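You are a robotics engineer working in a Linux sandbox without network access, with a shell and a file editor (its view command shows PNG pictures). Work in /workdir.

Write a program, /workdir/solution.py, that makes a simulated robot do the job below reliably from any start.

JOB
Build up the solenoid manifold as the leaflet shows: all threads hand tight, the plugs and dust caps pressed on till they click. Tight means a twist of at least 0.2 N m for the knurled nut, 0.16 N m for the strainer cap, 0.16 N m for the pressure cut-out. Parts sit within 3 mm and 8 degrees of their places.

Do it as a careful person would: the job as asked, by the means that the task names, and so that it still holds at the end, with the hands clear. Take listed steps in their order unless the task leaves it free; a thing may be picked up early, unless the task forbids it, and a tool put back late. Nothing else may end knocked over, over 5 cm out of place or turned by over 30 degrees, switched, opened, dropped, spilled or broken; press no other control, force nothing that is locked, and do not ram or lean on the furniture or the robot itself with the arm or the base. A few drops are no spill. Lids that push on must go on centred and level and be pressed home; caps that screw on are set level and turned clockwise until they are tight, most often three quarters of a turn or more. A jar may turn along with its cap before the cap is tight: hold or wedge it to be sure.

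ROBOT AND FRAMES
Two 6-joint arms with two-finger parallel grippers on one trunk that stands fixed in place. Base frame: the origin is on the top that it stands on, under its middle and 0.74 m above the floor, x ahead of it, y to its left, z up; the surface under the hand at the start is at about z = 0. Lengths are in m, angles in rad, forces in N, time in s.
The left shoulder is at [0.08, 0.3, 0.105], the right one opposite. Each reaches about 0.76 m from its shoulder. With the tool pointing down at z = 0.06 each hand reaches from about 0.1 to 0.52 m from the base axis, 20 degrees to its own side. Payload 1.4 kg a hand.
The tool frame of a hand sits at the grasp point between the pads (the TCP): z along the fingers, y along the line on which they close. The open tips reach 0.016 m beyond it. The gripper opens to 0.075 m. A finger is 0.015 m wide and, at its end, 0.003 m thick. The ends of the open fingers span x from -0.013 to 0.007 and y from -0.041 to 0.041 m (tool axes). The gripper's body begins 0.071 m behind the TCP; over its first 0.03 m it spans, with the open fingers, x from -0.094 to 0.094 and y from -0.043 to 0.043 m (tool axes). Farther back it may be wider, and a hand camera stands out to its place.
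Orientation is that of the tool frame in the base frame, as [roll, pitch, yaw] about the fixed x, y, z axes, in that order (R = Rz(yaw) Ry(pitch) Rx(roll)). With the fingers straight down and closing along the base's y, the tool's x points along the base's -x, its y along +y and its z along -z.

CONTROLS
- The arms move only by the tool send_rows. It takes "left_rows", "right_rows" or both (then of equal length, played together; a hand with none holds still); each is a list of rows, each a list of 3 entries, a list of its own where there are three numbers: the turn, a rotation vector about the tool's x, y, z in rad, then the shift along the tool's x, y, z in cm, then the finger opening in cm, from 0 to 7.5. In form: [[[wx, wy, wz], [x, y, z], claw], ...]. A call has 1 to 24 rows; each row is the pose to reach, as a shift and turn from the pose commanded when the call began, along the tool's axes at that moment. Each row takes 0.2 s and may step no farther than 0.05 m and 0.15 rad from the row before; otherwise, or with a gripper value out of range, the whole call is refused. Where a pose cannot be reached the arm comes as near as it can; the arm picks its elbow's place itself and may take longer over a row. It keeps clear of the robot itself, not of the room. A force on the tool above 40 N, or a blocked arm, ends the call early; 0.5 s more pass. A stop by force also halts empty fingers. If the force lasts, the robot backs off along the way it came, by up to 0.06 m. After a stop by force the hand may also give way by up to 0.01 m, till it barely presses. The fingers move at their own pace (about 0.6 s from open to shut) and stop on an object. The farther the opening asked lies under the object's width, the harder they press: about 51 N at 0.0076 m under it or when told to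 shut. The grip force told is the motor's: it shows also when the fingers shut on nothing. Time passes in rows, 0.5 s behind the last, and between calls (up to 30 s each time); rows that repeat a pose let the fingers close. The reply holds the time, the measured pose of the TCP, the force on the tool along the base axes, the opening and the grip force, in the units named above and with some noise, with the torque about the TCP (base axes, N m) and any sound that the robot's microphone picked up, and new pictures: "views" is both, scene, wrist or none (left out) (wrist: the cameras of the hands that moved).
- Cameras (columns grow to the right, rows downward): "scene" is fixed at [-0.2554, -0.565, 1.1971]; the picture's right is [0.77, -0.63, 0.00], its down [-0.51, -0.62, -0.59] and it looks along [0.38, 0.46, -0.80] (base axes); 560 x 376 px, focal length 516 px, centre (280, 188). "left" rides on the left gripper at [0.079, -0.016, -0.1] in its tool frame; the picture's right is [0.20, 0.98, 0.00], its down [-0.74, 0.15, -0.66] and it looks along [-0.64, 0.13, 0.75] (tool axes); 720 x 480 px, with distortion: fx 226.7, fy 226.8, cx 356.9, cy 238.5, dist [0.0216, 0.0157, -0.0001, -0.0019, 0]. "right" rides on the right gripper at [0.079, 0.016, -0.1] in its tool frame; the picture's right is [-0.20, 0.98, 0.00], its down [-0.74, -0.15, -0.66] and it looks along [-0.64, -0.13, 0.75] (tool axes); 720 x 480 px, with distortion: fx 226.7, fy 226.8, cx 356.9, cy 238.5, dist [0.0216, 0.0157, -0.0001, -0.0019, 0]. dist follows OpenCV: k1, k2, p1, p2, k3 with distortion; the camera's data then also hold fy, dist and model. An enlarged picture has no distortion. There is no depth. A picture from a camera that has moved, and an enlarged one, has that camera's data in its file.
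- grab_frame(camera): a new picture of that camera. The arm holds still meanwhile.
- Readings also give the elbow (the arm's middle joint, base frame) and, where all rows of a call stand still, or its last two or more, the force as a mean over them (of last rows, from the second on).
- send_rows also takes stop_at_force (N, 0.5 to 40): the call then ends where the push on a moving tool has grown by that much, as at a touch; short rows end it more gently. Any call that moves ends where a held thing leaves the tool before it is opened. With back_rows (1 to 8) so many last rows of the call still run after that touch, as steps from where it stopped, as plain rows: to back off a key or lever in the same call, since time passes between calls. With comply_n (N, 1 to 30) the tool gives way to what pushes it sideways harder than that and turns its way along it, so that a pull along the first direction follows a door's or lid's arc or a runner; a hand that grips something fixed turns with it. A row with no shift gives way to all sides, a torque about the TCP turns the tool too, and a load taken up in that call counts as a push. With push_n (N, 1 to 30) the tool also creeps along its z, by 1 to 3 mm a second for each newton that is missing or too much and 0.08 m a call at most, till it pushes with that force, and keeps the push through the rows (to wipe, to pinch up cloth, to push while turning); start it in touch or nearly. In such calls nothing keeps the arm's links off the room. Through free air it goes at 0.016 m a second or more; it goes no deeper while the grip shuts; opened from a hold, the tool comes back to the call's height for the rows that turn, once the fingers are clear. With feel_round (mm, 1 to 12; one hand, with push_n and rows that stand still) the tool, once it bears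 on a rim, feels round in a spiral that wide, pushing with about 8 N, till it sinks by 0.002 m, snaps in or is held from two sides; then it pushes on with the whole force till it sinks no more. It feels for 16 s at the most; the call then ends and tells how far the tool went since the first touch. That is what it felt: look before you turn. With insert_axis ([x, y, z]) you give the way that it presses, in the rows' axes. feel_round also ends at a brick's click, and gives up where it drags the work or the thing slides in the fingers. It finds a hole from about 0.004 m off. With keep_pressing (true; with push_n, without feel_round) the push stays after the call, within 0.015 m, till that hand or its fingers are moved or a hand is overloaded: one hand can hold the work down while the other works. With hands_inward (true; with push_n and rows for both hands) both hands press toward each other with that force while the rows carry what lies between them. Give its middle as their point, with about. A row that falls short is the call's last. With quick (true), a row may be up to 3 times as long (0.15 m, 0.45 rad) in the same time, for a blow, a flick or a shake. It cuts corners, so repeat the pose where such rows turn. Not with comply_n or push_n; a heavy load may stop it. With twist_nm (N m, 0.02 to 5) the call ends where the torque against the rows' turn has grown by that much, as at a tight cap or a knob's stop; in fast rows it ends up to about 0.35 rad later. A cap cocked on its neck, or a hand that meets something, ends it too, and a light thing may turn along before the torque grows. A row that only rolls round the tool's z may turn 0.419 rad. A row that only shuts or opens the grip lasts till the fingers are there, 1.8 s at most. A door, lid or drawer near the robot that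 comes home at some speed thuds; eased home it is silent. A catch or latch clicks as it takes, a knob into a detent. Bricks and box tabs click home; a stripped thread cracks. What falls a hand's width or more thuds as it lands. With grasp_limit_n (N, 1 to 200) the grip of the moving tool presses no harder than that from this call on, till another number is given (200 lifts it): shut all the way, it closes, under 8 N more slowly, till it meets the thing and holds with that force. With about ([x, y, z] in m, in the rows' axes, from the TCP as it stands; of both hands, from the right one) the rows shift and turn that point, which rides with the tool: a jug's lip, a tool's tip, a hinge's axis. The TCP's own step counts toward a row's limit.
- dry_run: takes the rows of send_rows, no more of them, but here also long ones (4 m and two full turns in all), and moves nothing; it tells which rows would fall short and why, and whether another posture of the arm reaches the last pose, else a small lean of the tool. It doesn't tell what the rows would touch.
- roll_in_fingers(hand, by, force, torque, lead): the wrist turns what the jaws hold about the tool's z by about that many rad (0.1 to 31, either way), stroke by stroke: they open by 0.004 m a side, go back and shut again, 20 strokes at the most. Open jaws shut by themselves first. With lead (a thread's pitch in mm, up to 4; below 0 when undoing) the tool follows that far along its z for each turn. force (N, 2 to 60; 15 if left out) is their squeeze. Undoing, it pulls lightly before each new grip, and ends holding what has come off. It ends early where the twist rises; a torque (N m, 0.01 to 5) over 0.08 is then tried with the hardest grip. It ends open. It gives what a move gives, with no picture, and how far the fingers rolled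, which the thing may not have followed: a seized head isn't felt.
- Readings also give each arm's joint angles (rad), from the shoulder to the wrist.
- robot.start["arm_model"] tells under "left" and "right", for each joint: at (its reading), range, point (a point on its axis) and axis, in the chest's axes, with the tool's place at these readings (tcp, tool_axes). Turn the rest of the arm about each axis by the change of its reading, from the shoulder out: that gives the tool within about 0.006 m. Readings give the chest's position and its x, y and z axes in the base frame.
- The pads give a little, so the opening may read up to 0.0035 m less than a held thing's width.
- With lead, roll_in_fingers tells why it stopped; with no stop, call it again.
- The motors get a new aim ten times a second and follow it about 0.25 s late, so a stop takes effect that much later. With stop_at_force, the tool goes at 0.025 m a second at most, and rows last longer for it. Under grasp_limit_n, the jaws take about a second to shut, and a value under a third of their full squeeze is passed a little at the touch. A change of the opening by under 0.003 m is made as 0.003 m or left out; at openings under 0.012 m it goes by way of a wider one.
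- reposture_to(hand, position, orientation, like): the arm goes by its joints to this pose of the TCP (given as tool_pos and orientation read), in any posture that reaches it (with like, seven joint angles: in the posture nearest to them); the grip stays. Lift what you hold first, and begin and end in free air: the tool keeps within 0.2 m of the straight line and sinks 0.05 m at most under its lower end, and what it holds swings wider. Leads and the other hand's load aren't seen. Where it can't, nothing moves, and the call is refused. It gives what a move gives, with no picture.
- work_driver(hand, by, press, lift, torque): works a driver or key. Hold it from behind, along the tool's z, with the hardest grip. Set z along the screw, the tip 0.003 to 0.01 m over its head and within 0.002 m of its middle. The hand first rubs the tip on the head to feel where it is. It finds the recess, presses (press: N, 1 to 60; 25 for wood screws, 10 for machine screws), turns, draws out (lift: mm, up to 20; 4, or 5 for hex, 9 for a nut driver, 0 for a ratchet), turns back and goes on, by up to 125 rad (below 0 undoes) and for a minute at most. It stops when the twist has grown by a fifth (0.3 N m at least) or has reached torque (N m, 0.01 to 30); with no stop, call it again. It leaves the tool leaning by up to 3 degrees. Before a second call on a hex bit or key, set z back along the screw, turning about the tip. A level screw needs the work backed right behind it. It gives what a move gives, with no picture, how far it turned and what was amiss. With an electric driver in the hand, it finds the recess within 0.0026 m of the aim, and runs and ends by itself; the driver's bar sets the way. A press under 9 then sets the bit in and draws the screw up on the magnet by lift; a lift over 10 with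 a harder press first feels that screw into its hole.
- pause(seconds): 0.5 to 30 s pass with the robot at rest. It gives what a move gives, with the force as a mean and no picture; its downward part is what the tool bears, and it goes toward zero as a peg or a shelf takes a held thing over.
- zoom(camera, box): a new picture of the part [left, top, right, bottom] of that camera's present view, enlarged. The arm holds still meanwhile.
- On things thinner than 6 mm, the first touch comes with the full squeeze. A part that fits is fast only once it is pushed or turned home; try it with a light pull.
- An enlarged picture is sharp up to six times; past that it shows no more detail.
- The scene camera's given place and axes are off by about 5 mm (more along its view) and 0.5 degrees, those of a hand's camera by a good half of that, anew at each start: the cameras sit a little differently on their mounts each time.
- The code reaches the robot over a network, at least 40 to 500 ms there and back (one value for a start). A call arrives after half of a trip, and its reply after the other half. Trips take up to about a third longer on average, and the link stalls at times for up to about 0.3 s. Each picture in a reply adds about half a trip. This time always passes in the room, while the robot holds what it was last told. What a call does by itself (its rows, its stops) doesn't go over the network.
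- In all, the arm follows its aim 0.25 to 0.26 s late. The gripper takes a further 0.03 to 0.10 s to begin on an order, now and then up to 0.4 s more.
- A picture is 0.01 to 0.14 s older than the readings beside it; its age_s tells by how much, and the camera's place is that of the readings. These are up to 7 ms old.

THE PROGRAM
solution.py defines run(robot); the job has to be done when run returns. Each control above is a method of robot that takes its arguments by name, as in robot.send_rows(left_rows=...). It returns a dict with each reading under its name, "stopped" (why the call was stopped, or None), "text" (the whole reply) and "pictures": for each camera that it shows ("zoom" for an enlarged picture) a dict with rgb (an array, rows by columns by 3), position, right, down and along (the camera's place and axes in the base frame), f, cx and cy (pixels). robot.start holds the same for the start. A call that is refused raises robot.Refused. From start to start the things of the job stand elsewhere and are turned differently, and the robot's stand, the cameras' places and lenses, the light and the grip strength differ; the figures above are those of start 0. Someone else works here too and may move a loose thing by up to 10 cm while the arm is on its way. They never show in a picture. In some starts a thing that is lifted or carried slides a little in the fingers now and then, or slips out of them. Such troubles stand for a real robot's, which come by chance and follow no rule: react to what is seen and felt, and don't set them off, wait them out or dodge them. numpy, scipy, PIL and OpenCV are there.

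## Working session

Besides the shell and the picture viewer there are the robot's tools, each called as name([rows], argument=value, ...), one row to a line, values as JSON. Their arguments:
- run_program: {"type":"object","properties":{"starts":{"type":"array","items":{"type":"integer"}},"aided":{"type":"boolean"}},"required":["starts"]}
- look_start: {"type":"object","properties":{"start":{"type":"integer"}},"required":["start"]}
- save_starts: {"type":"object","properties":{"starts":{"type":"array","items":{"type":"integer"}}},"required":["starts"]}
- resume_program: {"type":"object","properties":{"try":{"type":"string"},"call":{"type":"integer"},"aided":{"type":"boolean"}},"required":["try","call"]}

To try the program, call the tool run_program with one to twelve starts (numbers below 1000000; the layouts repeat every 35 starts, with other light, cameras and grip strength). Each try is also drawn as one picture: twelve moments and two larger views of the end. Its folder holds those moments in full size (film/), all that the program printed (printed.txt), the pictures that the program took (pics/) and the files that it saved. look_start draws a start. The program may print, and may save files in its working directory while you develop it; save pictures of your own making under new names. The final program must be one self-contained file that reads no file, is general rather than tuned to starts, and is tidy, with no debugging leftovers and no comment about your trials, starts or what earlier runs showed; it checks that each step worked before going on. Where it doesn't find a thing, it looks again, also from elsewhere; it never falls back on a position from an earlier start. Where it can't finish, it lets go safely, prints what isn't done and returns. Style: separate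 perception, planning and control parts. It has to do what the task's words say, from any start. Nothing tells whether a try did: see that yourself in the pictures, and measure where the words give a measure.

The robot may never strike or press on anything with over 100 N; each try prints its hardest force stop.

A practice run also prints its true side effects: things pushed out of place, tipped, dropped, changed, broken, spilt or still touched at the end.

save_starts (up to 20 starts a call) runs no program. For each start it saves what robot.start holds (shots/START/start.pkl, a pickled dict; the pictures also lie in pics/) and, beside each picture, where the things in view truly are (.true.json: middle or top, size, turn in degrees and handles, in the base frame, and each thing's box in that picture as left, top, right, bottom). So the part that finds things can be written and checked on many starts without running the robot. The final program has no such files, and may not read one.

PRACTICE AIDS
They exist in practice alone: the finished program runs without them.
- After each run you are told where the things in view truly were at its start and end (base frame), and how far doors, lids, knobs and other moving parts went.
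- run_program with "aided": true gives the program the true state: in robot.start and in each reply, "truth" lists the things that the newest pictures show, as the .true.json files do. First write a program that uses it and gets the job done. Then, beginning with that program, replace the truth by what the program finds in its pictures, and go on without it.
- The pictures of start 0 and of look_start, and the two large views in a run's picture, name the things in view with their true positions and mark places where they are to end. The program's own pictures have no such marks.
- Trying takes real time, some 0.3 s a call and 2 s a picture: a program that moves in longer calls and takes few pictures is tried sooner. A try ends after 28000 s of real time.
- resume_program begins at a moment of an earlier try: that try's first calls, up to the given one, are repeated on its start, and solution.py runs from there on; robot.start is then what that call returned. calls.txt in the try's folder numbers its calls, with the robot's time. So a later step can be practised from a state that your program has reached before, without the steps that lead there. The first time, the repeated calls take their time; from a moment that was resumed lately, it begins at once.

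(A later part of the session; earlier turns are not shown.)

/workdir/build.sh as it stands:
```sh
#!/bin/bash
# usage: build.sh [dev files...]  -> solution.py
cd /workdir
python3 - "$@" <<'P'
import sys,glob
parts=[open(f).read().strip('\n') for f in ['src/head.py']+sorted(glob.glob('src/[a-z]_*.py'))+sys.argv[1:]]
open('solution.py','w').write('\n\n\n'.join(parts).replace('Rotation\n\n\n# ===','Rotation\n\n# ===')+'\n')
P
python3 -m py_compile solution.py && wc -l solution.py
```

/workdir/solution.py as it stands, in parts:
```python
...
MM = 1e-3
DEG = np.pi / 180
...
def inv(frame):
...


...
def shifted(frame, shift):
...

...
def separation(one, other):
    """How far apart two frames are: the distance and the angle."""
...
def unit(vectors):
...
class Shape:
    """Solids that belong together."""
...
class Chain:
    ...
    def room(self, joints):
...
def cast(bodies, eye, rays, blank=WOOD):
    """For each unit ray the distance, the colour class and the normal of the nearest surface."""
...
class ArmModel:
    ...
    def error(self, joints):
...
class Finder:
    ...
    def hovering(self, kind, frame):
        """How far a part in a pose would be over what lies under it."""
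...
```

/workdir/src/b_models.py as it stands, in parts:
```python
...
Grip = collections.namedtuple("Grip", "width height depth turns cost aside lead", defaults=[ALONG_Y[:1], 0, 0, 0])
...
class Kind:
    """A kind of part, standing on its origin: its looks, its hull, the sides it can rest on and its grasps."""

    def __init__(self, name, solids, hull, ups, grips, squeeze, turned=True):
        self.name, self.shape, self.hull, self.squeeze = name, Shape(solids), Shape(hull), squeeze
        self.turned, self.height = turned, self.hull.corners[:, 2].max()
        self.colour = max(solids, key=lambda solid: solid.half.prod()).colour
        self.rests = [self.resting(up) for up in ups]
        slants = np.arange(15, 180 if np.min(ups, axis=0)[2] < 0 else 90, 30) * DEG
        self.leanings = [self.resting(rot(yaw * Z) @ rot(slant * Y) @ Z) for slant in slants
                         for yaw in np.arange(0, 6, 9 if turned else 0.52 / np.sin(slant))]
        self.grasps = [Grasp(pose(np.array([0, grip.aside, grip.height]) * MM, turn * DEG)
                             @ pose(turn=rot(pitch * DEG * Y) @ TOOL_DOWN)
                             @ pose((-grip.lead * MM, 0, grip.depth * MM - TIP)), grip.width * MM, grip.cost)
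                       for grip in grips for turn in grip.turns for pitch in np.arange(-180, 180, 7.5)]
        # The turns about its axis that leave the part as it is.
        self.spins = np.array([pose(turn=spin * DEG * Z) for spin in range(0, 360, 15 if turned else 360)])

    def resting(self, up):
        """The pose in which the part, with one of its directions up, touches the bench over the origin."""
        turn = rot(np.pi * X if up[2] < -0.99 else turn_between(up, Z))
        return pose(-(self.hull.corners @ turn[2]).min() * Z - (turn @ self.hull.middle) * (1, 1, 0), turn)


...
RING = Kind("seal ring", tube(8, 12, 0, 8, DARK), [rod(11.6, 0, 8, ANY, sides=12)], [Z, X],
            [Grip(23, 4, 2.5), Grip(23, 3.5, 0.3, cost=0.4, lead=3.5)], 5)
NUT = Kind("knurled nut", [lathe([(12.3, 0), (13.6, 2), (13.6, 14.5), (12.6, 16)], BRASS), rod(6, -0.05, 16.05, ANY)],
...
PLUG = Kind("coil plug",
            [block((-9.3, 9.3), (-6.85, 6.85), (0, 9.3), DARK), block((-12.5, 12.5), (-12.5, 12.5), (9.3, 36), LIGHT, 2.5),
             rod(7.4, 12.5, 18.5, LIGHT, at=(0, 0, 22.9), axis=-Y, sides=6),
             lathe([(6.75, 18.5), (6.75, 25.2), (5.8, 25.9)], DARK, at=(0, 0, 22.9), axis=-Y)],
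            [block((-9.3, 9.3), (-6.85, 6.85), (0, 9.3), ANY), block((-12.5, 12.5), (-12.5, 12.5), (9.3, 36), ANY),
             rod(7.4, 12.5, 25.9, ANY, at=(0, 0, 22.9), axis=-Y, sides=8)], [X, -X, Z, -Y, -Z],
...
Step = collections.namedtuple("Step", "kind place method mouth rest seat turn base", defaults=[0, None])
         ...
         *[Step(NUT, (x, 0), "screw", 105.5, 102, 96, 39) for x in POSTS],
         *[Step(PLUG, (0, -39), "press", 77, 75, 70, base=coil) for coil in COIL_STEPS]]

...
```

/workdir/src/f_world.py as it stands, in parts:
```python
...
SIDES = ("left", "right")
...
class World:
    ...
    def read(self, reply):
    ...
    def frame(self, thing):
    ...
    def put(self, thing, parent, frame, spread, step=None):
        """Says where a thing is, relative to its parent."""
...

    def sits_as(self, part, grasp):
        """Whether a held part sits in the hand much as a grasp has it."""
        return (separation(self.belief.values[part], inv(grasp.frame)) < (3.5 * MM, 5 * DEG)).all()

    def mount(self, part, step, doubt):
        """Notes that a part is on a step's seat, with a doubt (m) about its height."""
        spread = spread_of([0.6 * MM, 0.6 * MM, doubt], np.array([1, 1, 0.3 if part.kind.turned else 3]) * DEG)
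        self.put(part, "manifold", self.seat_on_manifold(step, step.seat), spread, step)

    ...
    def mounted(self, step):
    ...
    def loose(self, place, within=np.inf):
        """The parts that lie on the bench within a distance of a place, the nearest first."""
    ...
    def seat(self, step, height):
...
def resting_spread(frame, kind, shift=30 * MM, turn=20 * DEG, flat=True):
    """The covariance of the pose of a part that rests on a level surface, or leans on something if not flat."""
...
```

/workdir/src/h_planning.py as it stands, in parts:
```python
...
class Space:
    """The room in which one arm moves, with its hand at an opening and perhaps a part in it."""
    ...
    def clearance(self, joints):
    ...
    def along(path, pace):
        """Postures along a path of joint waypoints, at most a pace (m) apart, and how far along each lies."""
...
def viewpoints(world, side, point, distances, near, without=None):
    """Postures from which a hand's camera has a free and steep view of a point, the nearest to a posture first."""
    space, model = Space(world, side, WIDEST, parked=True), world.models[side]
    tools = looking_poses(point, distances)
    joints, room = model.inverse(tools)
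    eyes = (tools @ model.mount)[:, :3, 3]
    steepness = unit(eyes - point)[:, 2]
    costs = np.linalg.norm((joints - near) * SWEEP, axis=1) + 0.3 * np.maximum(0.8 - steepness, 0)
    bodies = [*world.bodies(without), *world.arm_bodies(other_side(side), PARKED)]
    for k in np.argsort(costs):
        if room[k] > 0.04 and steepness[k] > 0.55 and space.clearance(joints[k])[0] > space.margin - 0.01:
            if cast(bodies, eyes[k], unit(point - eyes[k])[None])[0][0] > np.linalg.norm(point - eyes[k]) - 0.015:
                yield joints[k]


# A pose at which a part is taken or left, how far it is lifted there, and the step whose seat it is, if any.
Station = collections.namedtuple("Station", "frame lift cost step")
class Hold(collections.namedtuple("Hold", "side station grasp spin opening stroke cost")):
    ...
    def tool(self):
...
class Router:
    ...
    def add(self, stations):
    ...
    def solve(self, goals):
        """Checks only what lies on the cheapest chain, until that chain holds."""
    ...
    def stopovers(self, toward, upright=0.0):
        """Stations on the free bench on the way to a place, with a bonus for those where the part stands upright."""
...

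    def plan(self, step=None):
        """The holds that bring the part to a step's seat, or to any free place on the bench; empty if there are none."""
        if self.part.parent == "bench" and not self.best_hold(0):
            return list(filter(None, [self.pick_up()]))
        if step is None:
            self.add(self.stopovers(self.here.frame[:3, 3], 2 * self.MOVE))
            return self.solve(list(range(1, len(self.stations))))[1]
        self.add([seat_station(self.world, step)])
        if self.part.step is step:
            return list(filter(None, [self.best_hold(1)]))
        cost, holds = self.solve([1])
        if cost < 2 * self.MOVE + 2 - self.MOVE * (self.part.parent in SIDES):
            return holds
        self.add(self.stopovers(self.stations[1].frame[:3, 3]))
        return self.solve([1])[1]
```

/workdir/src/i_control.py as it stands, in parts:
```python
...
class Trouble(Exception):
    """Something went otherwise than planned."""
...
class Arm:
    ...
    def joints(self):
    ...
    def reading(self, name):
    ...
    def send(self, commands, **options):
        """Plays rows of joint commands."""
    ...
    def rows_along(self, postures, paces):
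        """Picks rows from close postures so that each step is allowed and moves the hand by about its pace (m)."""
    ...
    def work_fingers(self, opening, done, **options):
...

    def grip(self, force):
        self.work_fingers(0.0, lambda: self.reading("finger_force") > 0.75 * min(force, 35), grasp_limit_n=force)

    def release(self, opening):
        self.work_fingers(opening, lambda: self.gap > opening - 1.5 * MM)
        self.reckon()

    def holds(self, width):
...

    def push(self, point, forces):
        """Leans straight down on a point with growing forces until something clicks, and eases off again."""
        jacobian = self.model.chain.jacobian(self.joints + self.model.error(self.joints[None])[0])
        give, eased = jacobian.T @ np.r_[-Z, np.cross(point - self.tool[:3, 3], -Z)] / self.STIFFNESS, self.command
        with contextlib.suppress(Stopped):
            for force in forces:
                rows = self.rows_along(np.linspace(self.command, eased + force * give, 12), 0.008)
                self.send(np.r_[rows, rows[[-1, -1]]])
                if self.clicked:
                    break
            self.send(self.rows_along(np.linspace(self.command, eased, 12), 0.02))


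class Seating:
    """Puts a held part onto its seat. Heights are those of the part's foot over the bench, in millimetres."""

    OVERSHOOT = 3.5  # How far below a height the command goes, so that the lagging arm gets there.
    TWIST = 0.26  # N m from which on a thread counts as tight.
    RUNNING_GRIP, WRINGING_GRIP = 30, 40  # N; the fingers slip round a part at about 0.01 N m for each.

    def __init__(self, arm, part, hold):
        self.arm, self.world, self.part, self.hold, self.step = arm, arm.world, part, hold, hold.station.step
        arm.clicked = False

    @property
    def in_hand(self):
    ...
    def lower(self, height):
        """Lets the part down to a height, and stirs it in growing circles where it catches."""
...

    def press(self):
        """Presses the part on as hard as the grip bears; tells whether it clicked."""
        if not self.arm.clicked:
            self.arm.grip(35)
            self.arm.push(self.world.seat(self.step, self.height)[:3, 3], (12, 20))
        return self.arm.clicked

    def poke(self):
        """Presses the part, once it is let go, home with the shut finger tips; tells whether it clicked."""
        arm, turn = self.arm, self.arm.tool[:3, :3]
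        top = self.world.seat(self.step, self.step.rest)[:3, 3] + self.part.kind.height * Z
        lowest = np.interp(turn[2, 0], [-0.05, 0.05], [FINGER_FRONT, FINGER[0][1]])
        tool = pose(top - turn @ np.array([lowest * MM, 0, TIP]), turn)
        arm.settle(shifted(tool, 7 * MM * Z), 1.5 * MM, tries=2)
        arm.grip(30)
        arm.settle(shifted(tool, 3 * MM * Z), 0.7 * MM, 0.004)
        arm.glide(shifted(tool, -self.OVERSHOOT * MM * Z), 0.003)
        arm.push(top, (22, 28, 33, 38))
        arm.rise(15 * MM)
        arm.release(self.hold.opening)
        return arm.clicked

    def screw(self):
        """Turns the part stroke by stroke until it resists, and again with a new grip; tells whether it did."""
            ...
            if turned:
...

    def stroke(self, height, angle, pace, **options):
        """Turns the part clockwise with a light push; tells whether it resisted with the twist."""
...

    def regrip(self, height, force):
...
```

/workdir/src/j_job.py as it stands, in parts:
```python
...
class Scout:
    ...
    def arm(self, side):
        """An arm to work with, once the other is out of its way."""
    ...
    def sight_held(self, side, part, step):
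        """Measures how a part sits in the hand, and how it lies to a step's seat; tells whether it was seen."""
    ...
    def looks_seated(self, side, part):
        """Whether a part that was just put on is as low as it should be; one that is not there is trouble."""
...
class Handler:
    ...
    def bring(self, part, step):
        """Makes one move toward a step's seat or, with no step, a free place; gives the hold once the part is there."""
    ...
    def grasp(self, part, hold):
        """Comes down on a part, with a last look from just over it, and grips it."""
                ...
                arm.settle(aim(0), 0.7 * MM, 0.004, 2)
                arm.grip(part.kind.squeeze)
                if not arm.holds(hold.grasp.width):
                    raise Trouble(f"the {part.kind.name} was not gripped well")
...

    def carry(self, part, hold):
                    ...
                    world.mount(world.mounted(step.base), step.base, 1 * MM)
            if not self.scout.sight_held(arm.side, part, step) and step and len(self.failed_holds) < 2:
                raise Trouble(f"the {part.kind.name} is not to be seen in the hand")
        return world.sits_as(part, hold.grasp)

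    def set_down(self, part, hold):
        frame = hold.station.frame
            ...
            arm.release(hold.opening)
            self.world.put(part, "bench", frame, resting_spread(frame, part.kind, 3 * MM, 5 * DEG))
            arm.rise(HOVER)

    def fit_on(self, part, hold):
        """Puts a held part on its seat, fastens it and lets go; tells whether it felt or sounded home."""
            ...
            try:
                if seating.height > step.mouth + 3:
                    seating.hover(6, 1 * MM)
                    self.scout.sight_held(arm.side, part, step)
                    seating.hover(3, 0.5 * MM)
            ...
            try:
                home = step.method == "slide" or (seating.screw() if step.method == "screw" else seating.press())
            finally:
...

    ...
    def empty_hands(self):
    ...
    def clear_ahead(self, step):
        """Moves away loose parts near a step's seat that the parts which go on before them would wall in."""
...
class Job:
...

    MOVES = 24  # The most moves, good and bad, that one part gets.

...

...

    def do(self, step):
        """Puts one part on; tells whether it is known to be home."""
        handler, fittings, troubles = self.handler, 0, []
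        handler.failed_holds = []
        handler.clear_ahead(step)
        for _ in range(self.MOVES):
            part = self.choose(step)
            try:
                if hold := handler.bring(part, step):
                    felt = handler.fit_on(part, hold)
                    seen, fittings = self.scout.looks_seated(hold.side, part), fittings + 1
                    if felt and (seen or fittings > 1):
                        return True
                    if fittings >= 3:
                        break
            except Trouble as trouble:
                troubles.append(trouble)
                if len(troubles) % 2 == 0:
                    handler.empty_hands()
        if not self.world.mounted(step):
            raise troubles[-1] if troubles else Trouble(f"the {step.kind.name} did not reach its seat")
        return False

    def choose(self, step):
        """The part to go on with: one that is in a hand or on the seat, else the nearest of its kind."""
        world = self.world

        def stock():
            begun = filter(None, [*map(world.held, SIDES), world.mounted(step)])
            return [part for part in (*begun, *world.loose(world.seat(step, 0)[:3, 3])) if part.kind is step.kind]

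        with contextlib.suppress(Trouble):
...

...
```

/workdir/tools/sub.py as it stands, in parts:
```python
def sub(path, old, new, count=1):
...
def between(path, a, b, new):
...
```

View /workdir/pics/a.png

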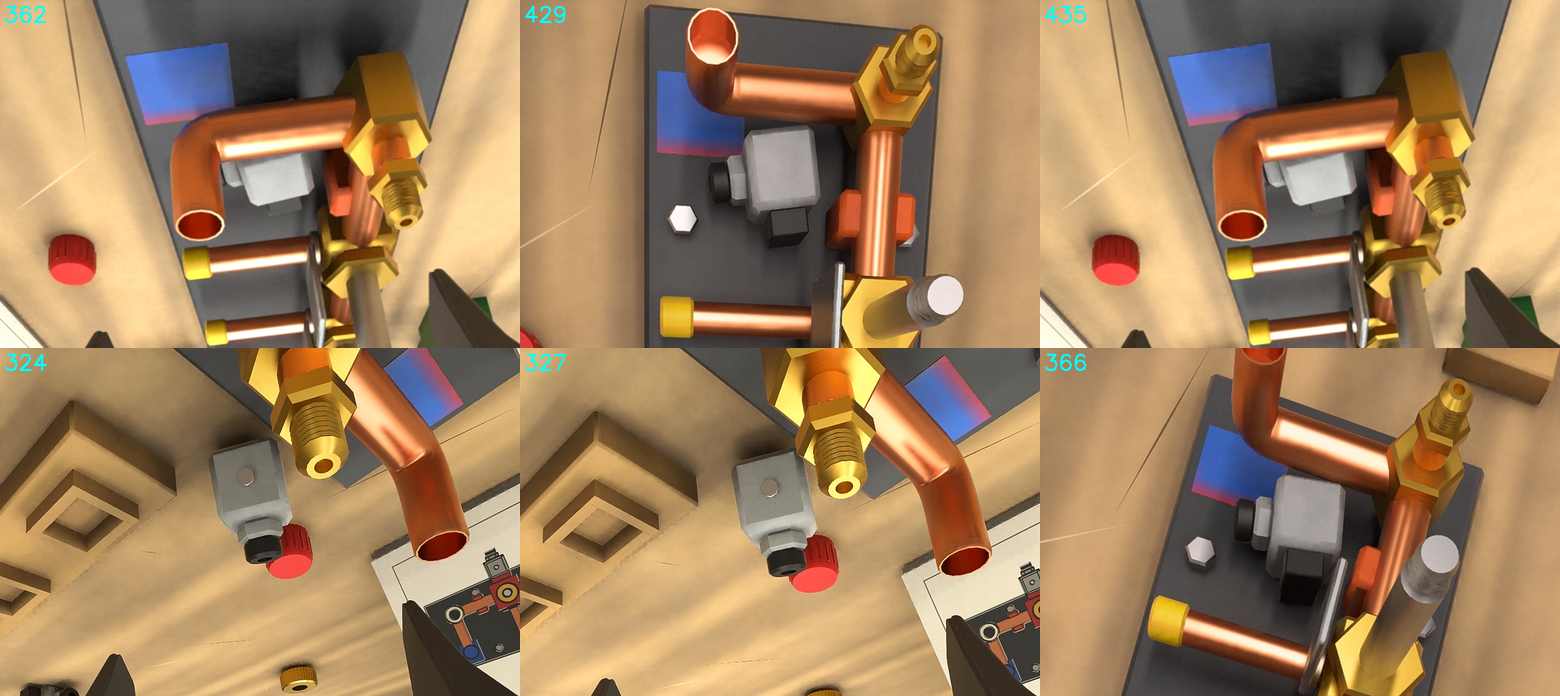

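```bash
cd /workdir && cat > /tmp/e.py <<'E'
exec(open('/workdir/tools/sub.py').read())
m='src/b_models.py'
sub(m,'''    """A kind of part, standing on its origin: its looks, its hull, the sides it can rest on and its grasps."""

    def __init__(self, name, solids, hull, ups, grips, squeeze, turned=True):
        self.name, self.shape, self.hull, self.squeeze = name, Shape(solids), Shape(hull), squeeze
''','''    """A kind of part, standing on its origin: its looks, its hull, the sides it can rest on and its grasps.

    It is carried with a squeeze (N), by fingers that shut no farther than the narrowest opening (mm)."""

    def __init__(self, name, solids, hull, ups, grips, squeeze, narrowest=0, turned=True):
        self.name, self.shape, self.hull = name, Shape(solids), Shape(hull)
        self.squeeze, self.narrowest = squeeze, narrowest * MM
''')
sub(m,"Grip(23, 3.5, 0.3, cost=0.4, lead=3.5)], 5)","Grip(23, 3.5, 0.3, cost=0.4, lead=3.5)], 8, narrowest=22.6)")
sub(m,'Step(PLUG, (0, -39), "press", 77, 75, 70, base=coil)','Step(PLUG, (0, -39), "press", 77, 72, 68.5, base=coil)')

c='src/i_control.py'
between(c,"    def grip(self, force):","    def release(self, opening):",'''    def grip(self, force, narrowest=0.0):
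        def done():
            return self.gap < narrowest + 1 * MM or self.reading("finger_force") > 0.75 * min(force, 35)

        self.work_fingers(narrowest, done, grasp_limit_n=force)

''')
between(c,"    def push(self, point, forces):","class Seating:",'''    def push(self, point, force, rocking=0.0):
        """Leans down on a point ever harder, and then rocks to and fro (m), until something clicks; eases off again."""
        jacobian = self.model.chain.jacobian(self.joints + self.model.error(self.joints[None])[0])
        give = jacobian.T @ np.r_[-Z, np.cross(point - self.tool[:3, 3], -Z)] / self.STIFFNESS
        eased, floor = self.command, self.tool[2, 3] - 7 * MM

        def lean(*commands, pace=0.008):
            rows = self.rows_along(Space.along([self.command, *commands], 1 * MM)[0], pace)
            self.send(np.r_[rows, rows[[-1, -1]]])

        with contextlib.suppress(Stopped):
            for _ in range(7):
                missing = force - self.reading("contact_force")[2]
                if not self.clicked and missing > 2 and self.tool[2, 3] > floor:
                    lean(self.command + min(missing, 10) * give)
            for way in (X, Y) if rocking else ():
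                swing = np.linalg.solve(jacobian, np.r_[rocking * way, 0, 0, 0])
                if not self.clicked:
                    lean(self.command + swing, self.command - swing, self.command, pace=0.002)
            lean(eased, pace=0.02)


''')
between(c,"    def press(self):","    def poke(self):",'''    def press(self):
        """Presses the part on as hard as the grip bears; tells whether it clicked."""
        if not self.arm.clicked:
            thin = self.part.kind is not PLUG
            self.arm.grip(self.part.kind.squeeze if thin else 2 * self.arm.FULL_GRIP)
            self.arm.push(self.world.seat(self.step, self.height)[:3, 3], 20 if thin else self.PUSH)
        return self.arm.clicked

''')
sub(c,"        arm.push(top, (22, 28, 33, 38))","        arm.push(top, self.PUSH, 6 * MM)")
sub(c,"    TWIST = 0.26","    PUSH = 34  # N with which a part is pressed on at the most.\n    TWIST = 0.26")
between(c,"    def screw(self):","    def stroke(",'''    def screw(self, fresh):
        """Turns the part stroke by stroke until it resists, and again with a new grip; tells whether it did.

        A fresh part that sits badly in the hand is only started on its thread, so that it can be gripped anew."""
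        step, first, turned, resisted = self.step, min(self.height, self.step.rest), 0.0, False
        badly_held = fresh and not self.world.sits_as(self.part, self.part.grasp, 0.6)
        self.arm.grip(self.RUNNING_GRIP)
        while turned < (3 if badly_held else step.turn + 25):
            height = np.interp(turned + self.hold.stroke / 2, [0, step.turn], [first, step.seat])
            if turned:
                self.regrip(height, self.WRINGING_GRIP if resisted else self.RUNNING_GRIP)
            # The last stroke runs out without a stop, since a stop would let the hand twist back.
            if resisted and self.stroke(height, min(self.hold.stroke, 0.45), 0.003):
                return True
            resisted = not resisted and self.stroke(height, self.hold.stroke, 0.01, twist_nm=self.TWIST)
            turned += max(self.turn, 0.1)
        return False

''')
w='src/f_world.py'
between(w,"    def sits_as(","    def mount(",'''    def sits_as(self, part, grasp, leeway=1.0):
        """Whether a held part sits in the hand much as a grasp has it."""
        return (separation(self.belief.values[part], inv(grasp.frame)) / (3.5 * MM, 5 * DEG) < leeway).all()

''')
h='src/h_planning.py'
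between(h,"    for k in np.argsort(costs):\n        if room[k] > 0.04","# A pose at which a part is taken",'''    marks = point + 0.012 * np.array([0 * Z, X, Y, -X, -Y])
    partly_hidden = []
    for k in np.argsort(costs):
        if room[k] > 0.04 and steepness[k] > 0.55 and space.clearance(joints[k])[0] > space.margin - 0.01:
            shown = cast(bodies, eyes[k], unit(marks - eyes[k]))[0] > np.linalg.norm(marks - eyes[k], axis=1) - 0.012
            if shown.all():
                yield joints[k]
            elif shown[0]:
                partly_hidden.append((costs[k] - shown.sum(), k))
    yield from (joints[k] for _, k in sorted(partly_hidden))


''')
sub(h,'''            self.add(self.stopovers(self.here.frame[:3, 3], 2 * self.MOVE))
            return self.solve(list(range(1, len(self.stations))))[1]
''','''            return self.put_away()
''')
sub(h,'''    def plan(self, step=None):''','''    def put_away(self):
        """The holds that bring the part to a free place; one that sits too deep in the hand is let go just over it."""
        places = self.stopovers(self.here.frame[:3, 3], 2 * self.MOVE)
        for drop in (0, 4 * MM, 10 * MM, 20 * MM) if self.part.parent in SIDES else (0,):
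            self.add([place._replace(frame=shifted(place.frame, drop * Z)) for place in places])
            if holds := self.solve(list(range(1, len(self.stations))))[1]:
                return holds
        return []

    def plan(self, step=None):''')
j='src/j_job.py'
sub(j,'''                arm.grip(part.kind.squeeze)
                if not arm.holds(hold''','''                arm.grip(part.kind.squeeze, part.kind.narrowest)
                if not arm.holds(hold''')
sub(j,'''                arm.grip(part.kind.squeeze)
                if arm.holds(part.grasp''','''                arm.grip(part.kind.squeeze, part.kind.narrowest)
                if arm.holds(part.grasp''')
sub(j,'''            self.world.put(part, "bench", frame, resting_spread(frame, part.kind, 3 * MM, 5 * DEG))
''','''            frame = shifted(frame, -self.scout.finder.hovering(part.kind, frame) * Z)
            self.world.put(part, "bench", frame, resting_spread(frame, part.kind, 3 * MM, 5 * DEG))
''')
sub(j,'''            try:
                if seating.height > step.mouth + 3:
''','''            fresh = seating.height > step.mouth + 3
            try:
                if fresh:
''')
sub(j,'''                    self.scout.sight_held(arm.side, part, step)
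                seating.lower(step.rest)
''','''                    self.scout.sight_held(arm.side, part, step)
                    if step.method == "slide" and seating.height > step.mouth - 2:
                        raise Trouble(f"the {part.kind.name} was pushed up between the fingers")
                seating.lower(step.rest)
''')
sub(j,"(seating.screw() if","(seating.screw(fresh) if")
between(j,"    def do(self, step):","        if not self.world.mounted(step):\n            raise troubles",'''    def do(self, step):
        """Puts one part on; tells whether it is known to be home."""
        handler, part, felt, troubles = self.handler, None, [], []
        handler.failed_holds = []
        handler.clear_ahead(step)
        for _ in range(self.MOVES):
            part = self.choose(step, part)
            try:
                if hold := handler.bring(part, step):
                    felt.append(handler.fit_on(part, hold))
                    if sum(felt) > (0 if self.scout.looks_seated(hold.side, part) else 1):
                        return True
                    if len(felt) >= self.FITTINGS:
                        break
            except Trouble as trouble:
                troubles.append(trouble)
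                felt = felt if self.world.mounted(step) else []
                if len(troubles) % 2 == 0:
                    handler.empty_hands()
''')
sub(j,"    MOVES = 24  # The most moves, good and bad, that one part gets.","    MOVES, FITTINGS = 24, 4  # The most moves, good and bad, that one part gets, and the most tries at fastening it.")
sub(j,'''    def choose(self, step):
        """The part to go on with: one that is in a hand or on the seat, else the nearest of its kind."""''','''    def choose(self, step, last):
        """The part to go on with: one that is in a hand, on the seat or was last handled, else the nearest of its kind."""''')
sub(j,'''            begun = filter(None, [*map(world.held, SIDES), world.mounted(step)])
            return [part for part in (*begun, *world.loose(world.seat(step, 0)[:3, 3])) if part.kind is step.kind]
''','''            parts = [*map(world.held, SIDES), world.mounted(step), last, *world.loose(world.seat(step, 0)[:3, 3])]
            return [part for part in parts if part and part.parent and part.kind is step.kind]
''')
E
python3 /tmp/e.py && ./build.sh dev/logging_layer.py && python3 tools/flakes.py solution.py | grep -v -E "unused local|long" | head; grep -E "AT (lower|press)" runs/026_start*/log.txt | grep -E " (6[89]|7[0-9])\.[0-9 ]?\]" | cut -c1-120 | tail -14
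```

```text
2568 solution.py
unused globals ['NUT', 'RING', 'os']
runs/026_start13/log.txt:    AT lower  [-0.5 -0.1 70.6] tilt [0.7 0.6] turn -0.00
runs/026_start13/log.txt:    AT press False [-0.8 -0.2 70.5] tilt [0.2 0.3] turn -0.00
runs/026_start2/log.txt:    AT lower  [ 0.  -0.3 74.9] tilt [0.  0.3] turn 0.00
runs/026_start2/log.txt:    AT lower  [-0.4 -1.3 75.6] tilt [0.  0.3] turn 0.00
runs/026_start2/log.txt:    AT press False [-0.1 -1.2 73.1] tilt [0.  0.3] turn 0.00
runs/026_start2/log.txt:    AT lower  [-0.5  0.1 71.2] tilt [0.6 0.4] turn 0.01
runs/026_start2/log.txt:    AT press False [-0.4  0.2 71. ] tilt [0.2 0.2] turn 0.01
runs/026_start8/log.txt:    AT lower  [ 0.7 -1.6 75.4] tilt [-0.3  0. ] turn 0.00
runs/026_start8/log.txt:    AT lower  [ 0.4 -1.1 75.6] tilt [-0.3 -0. ] turn 0.00
runs/026_start8/log.txt:    AT press False [-0.1 -0.7 72.3] tilt [-0.3 -0. ] turn -0.00
runs/026_start8/log.txt:    AT lower  [ 0.5 -0.2 69.7] tilt [-0.2  0.5] turn 0.01
runs/026_start8/log.txt:    AT press False [ 0.5 -0.4 69.4] tilt [-0.3  0.4] turn 0.01
runs/026_start8/log.txt:    AT lower  [-0.  -0.1 69.8] tilt [-0.2  0.3] turn 0.01
runs/026_start8/log.txt:    AT press False [ 0.1 -0.5 69.7] tilt [-0.4  0.3] turn 0.01
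```

```bash
cd /workdir && sed -i 's/"press", 77, 72, 68.5/"press", 77, 75, 69/' src/b_models.py && sed -i 's/self.tool\[2, 3\] - 7 \* MM/self.tool[2, 3] - 11 * MM/' src/i_control.py && ./build.sh dev/logging_layer.py && df -h /workdir | tail -1
```

```text
2568 solution.py
/dev/vda        252G  2.3G   79G   3% /
```

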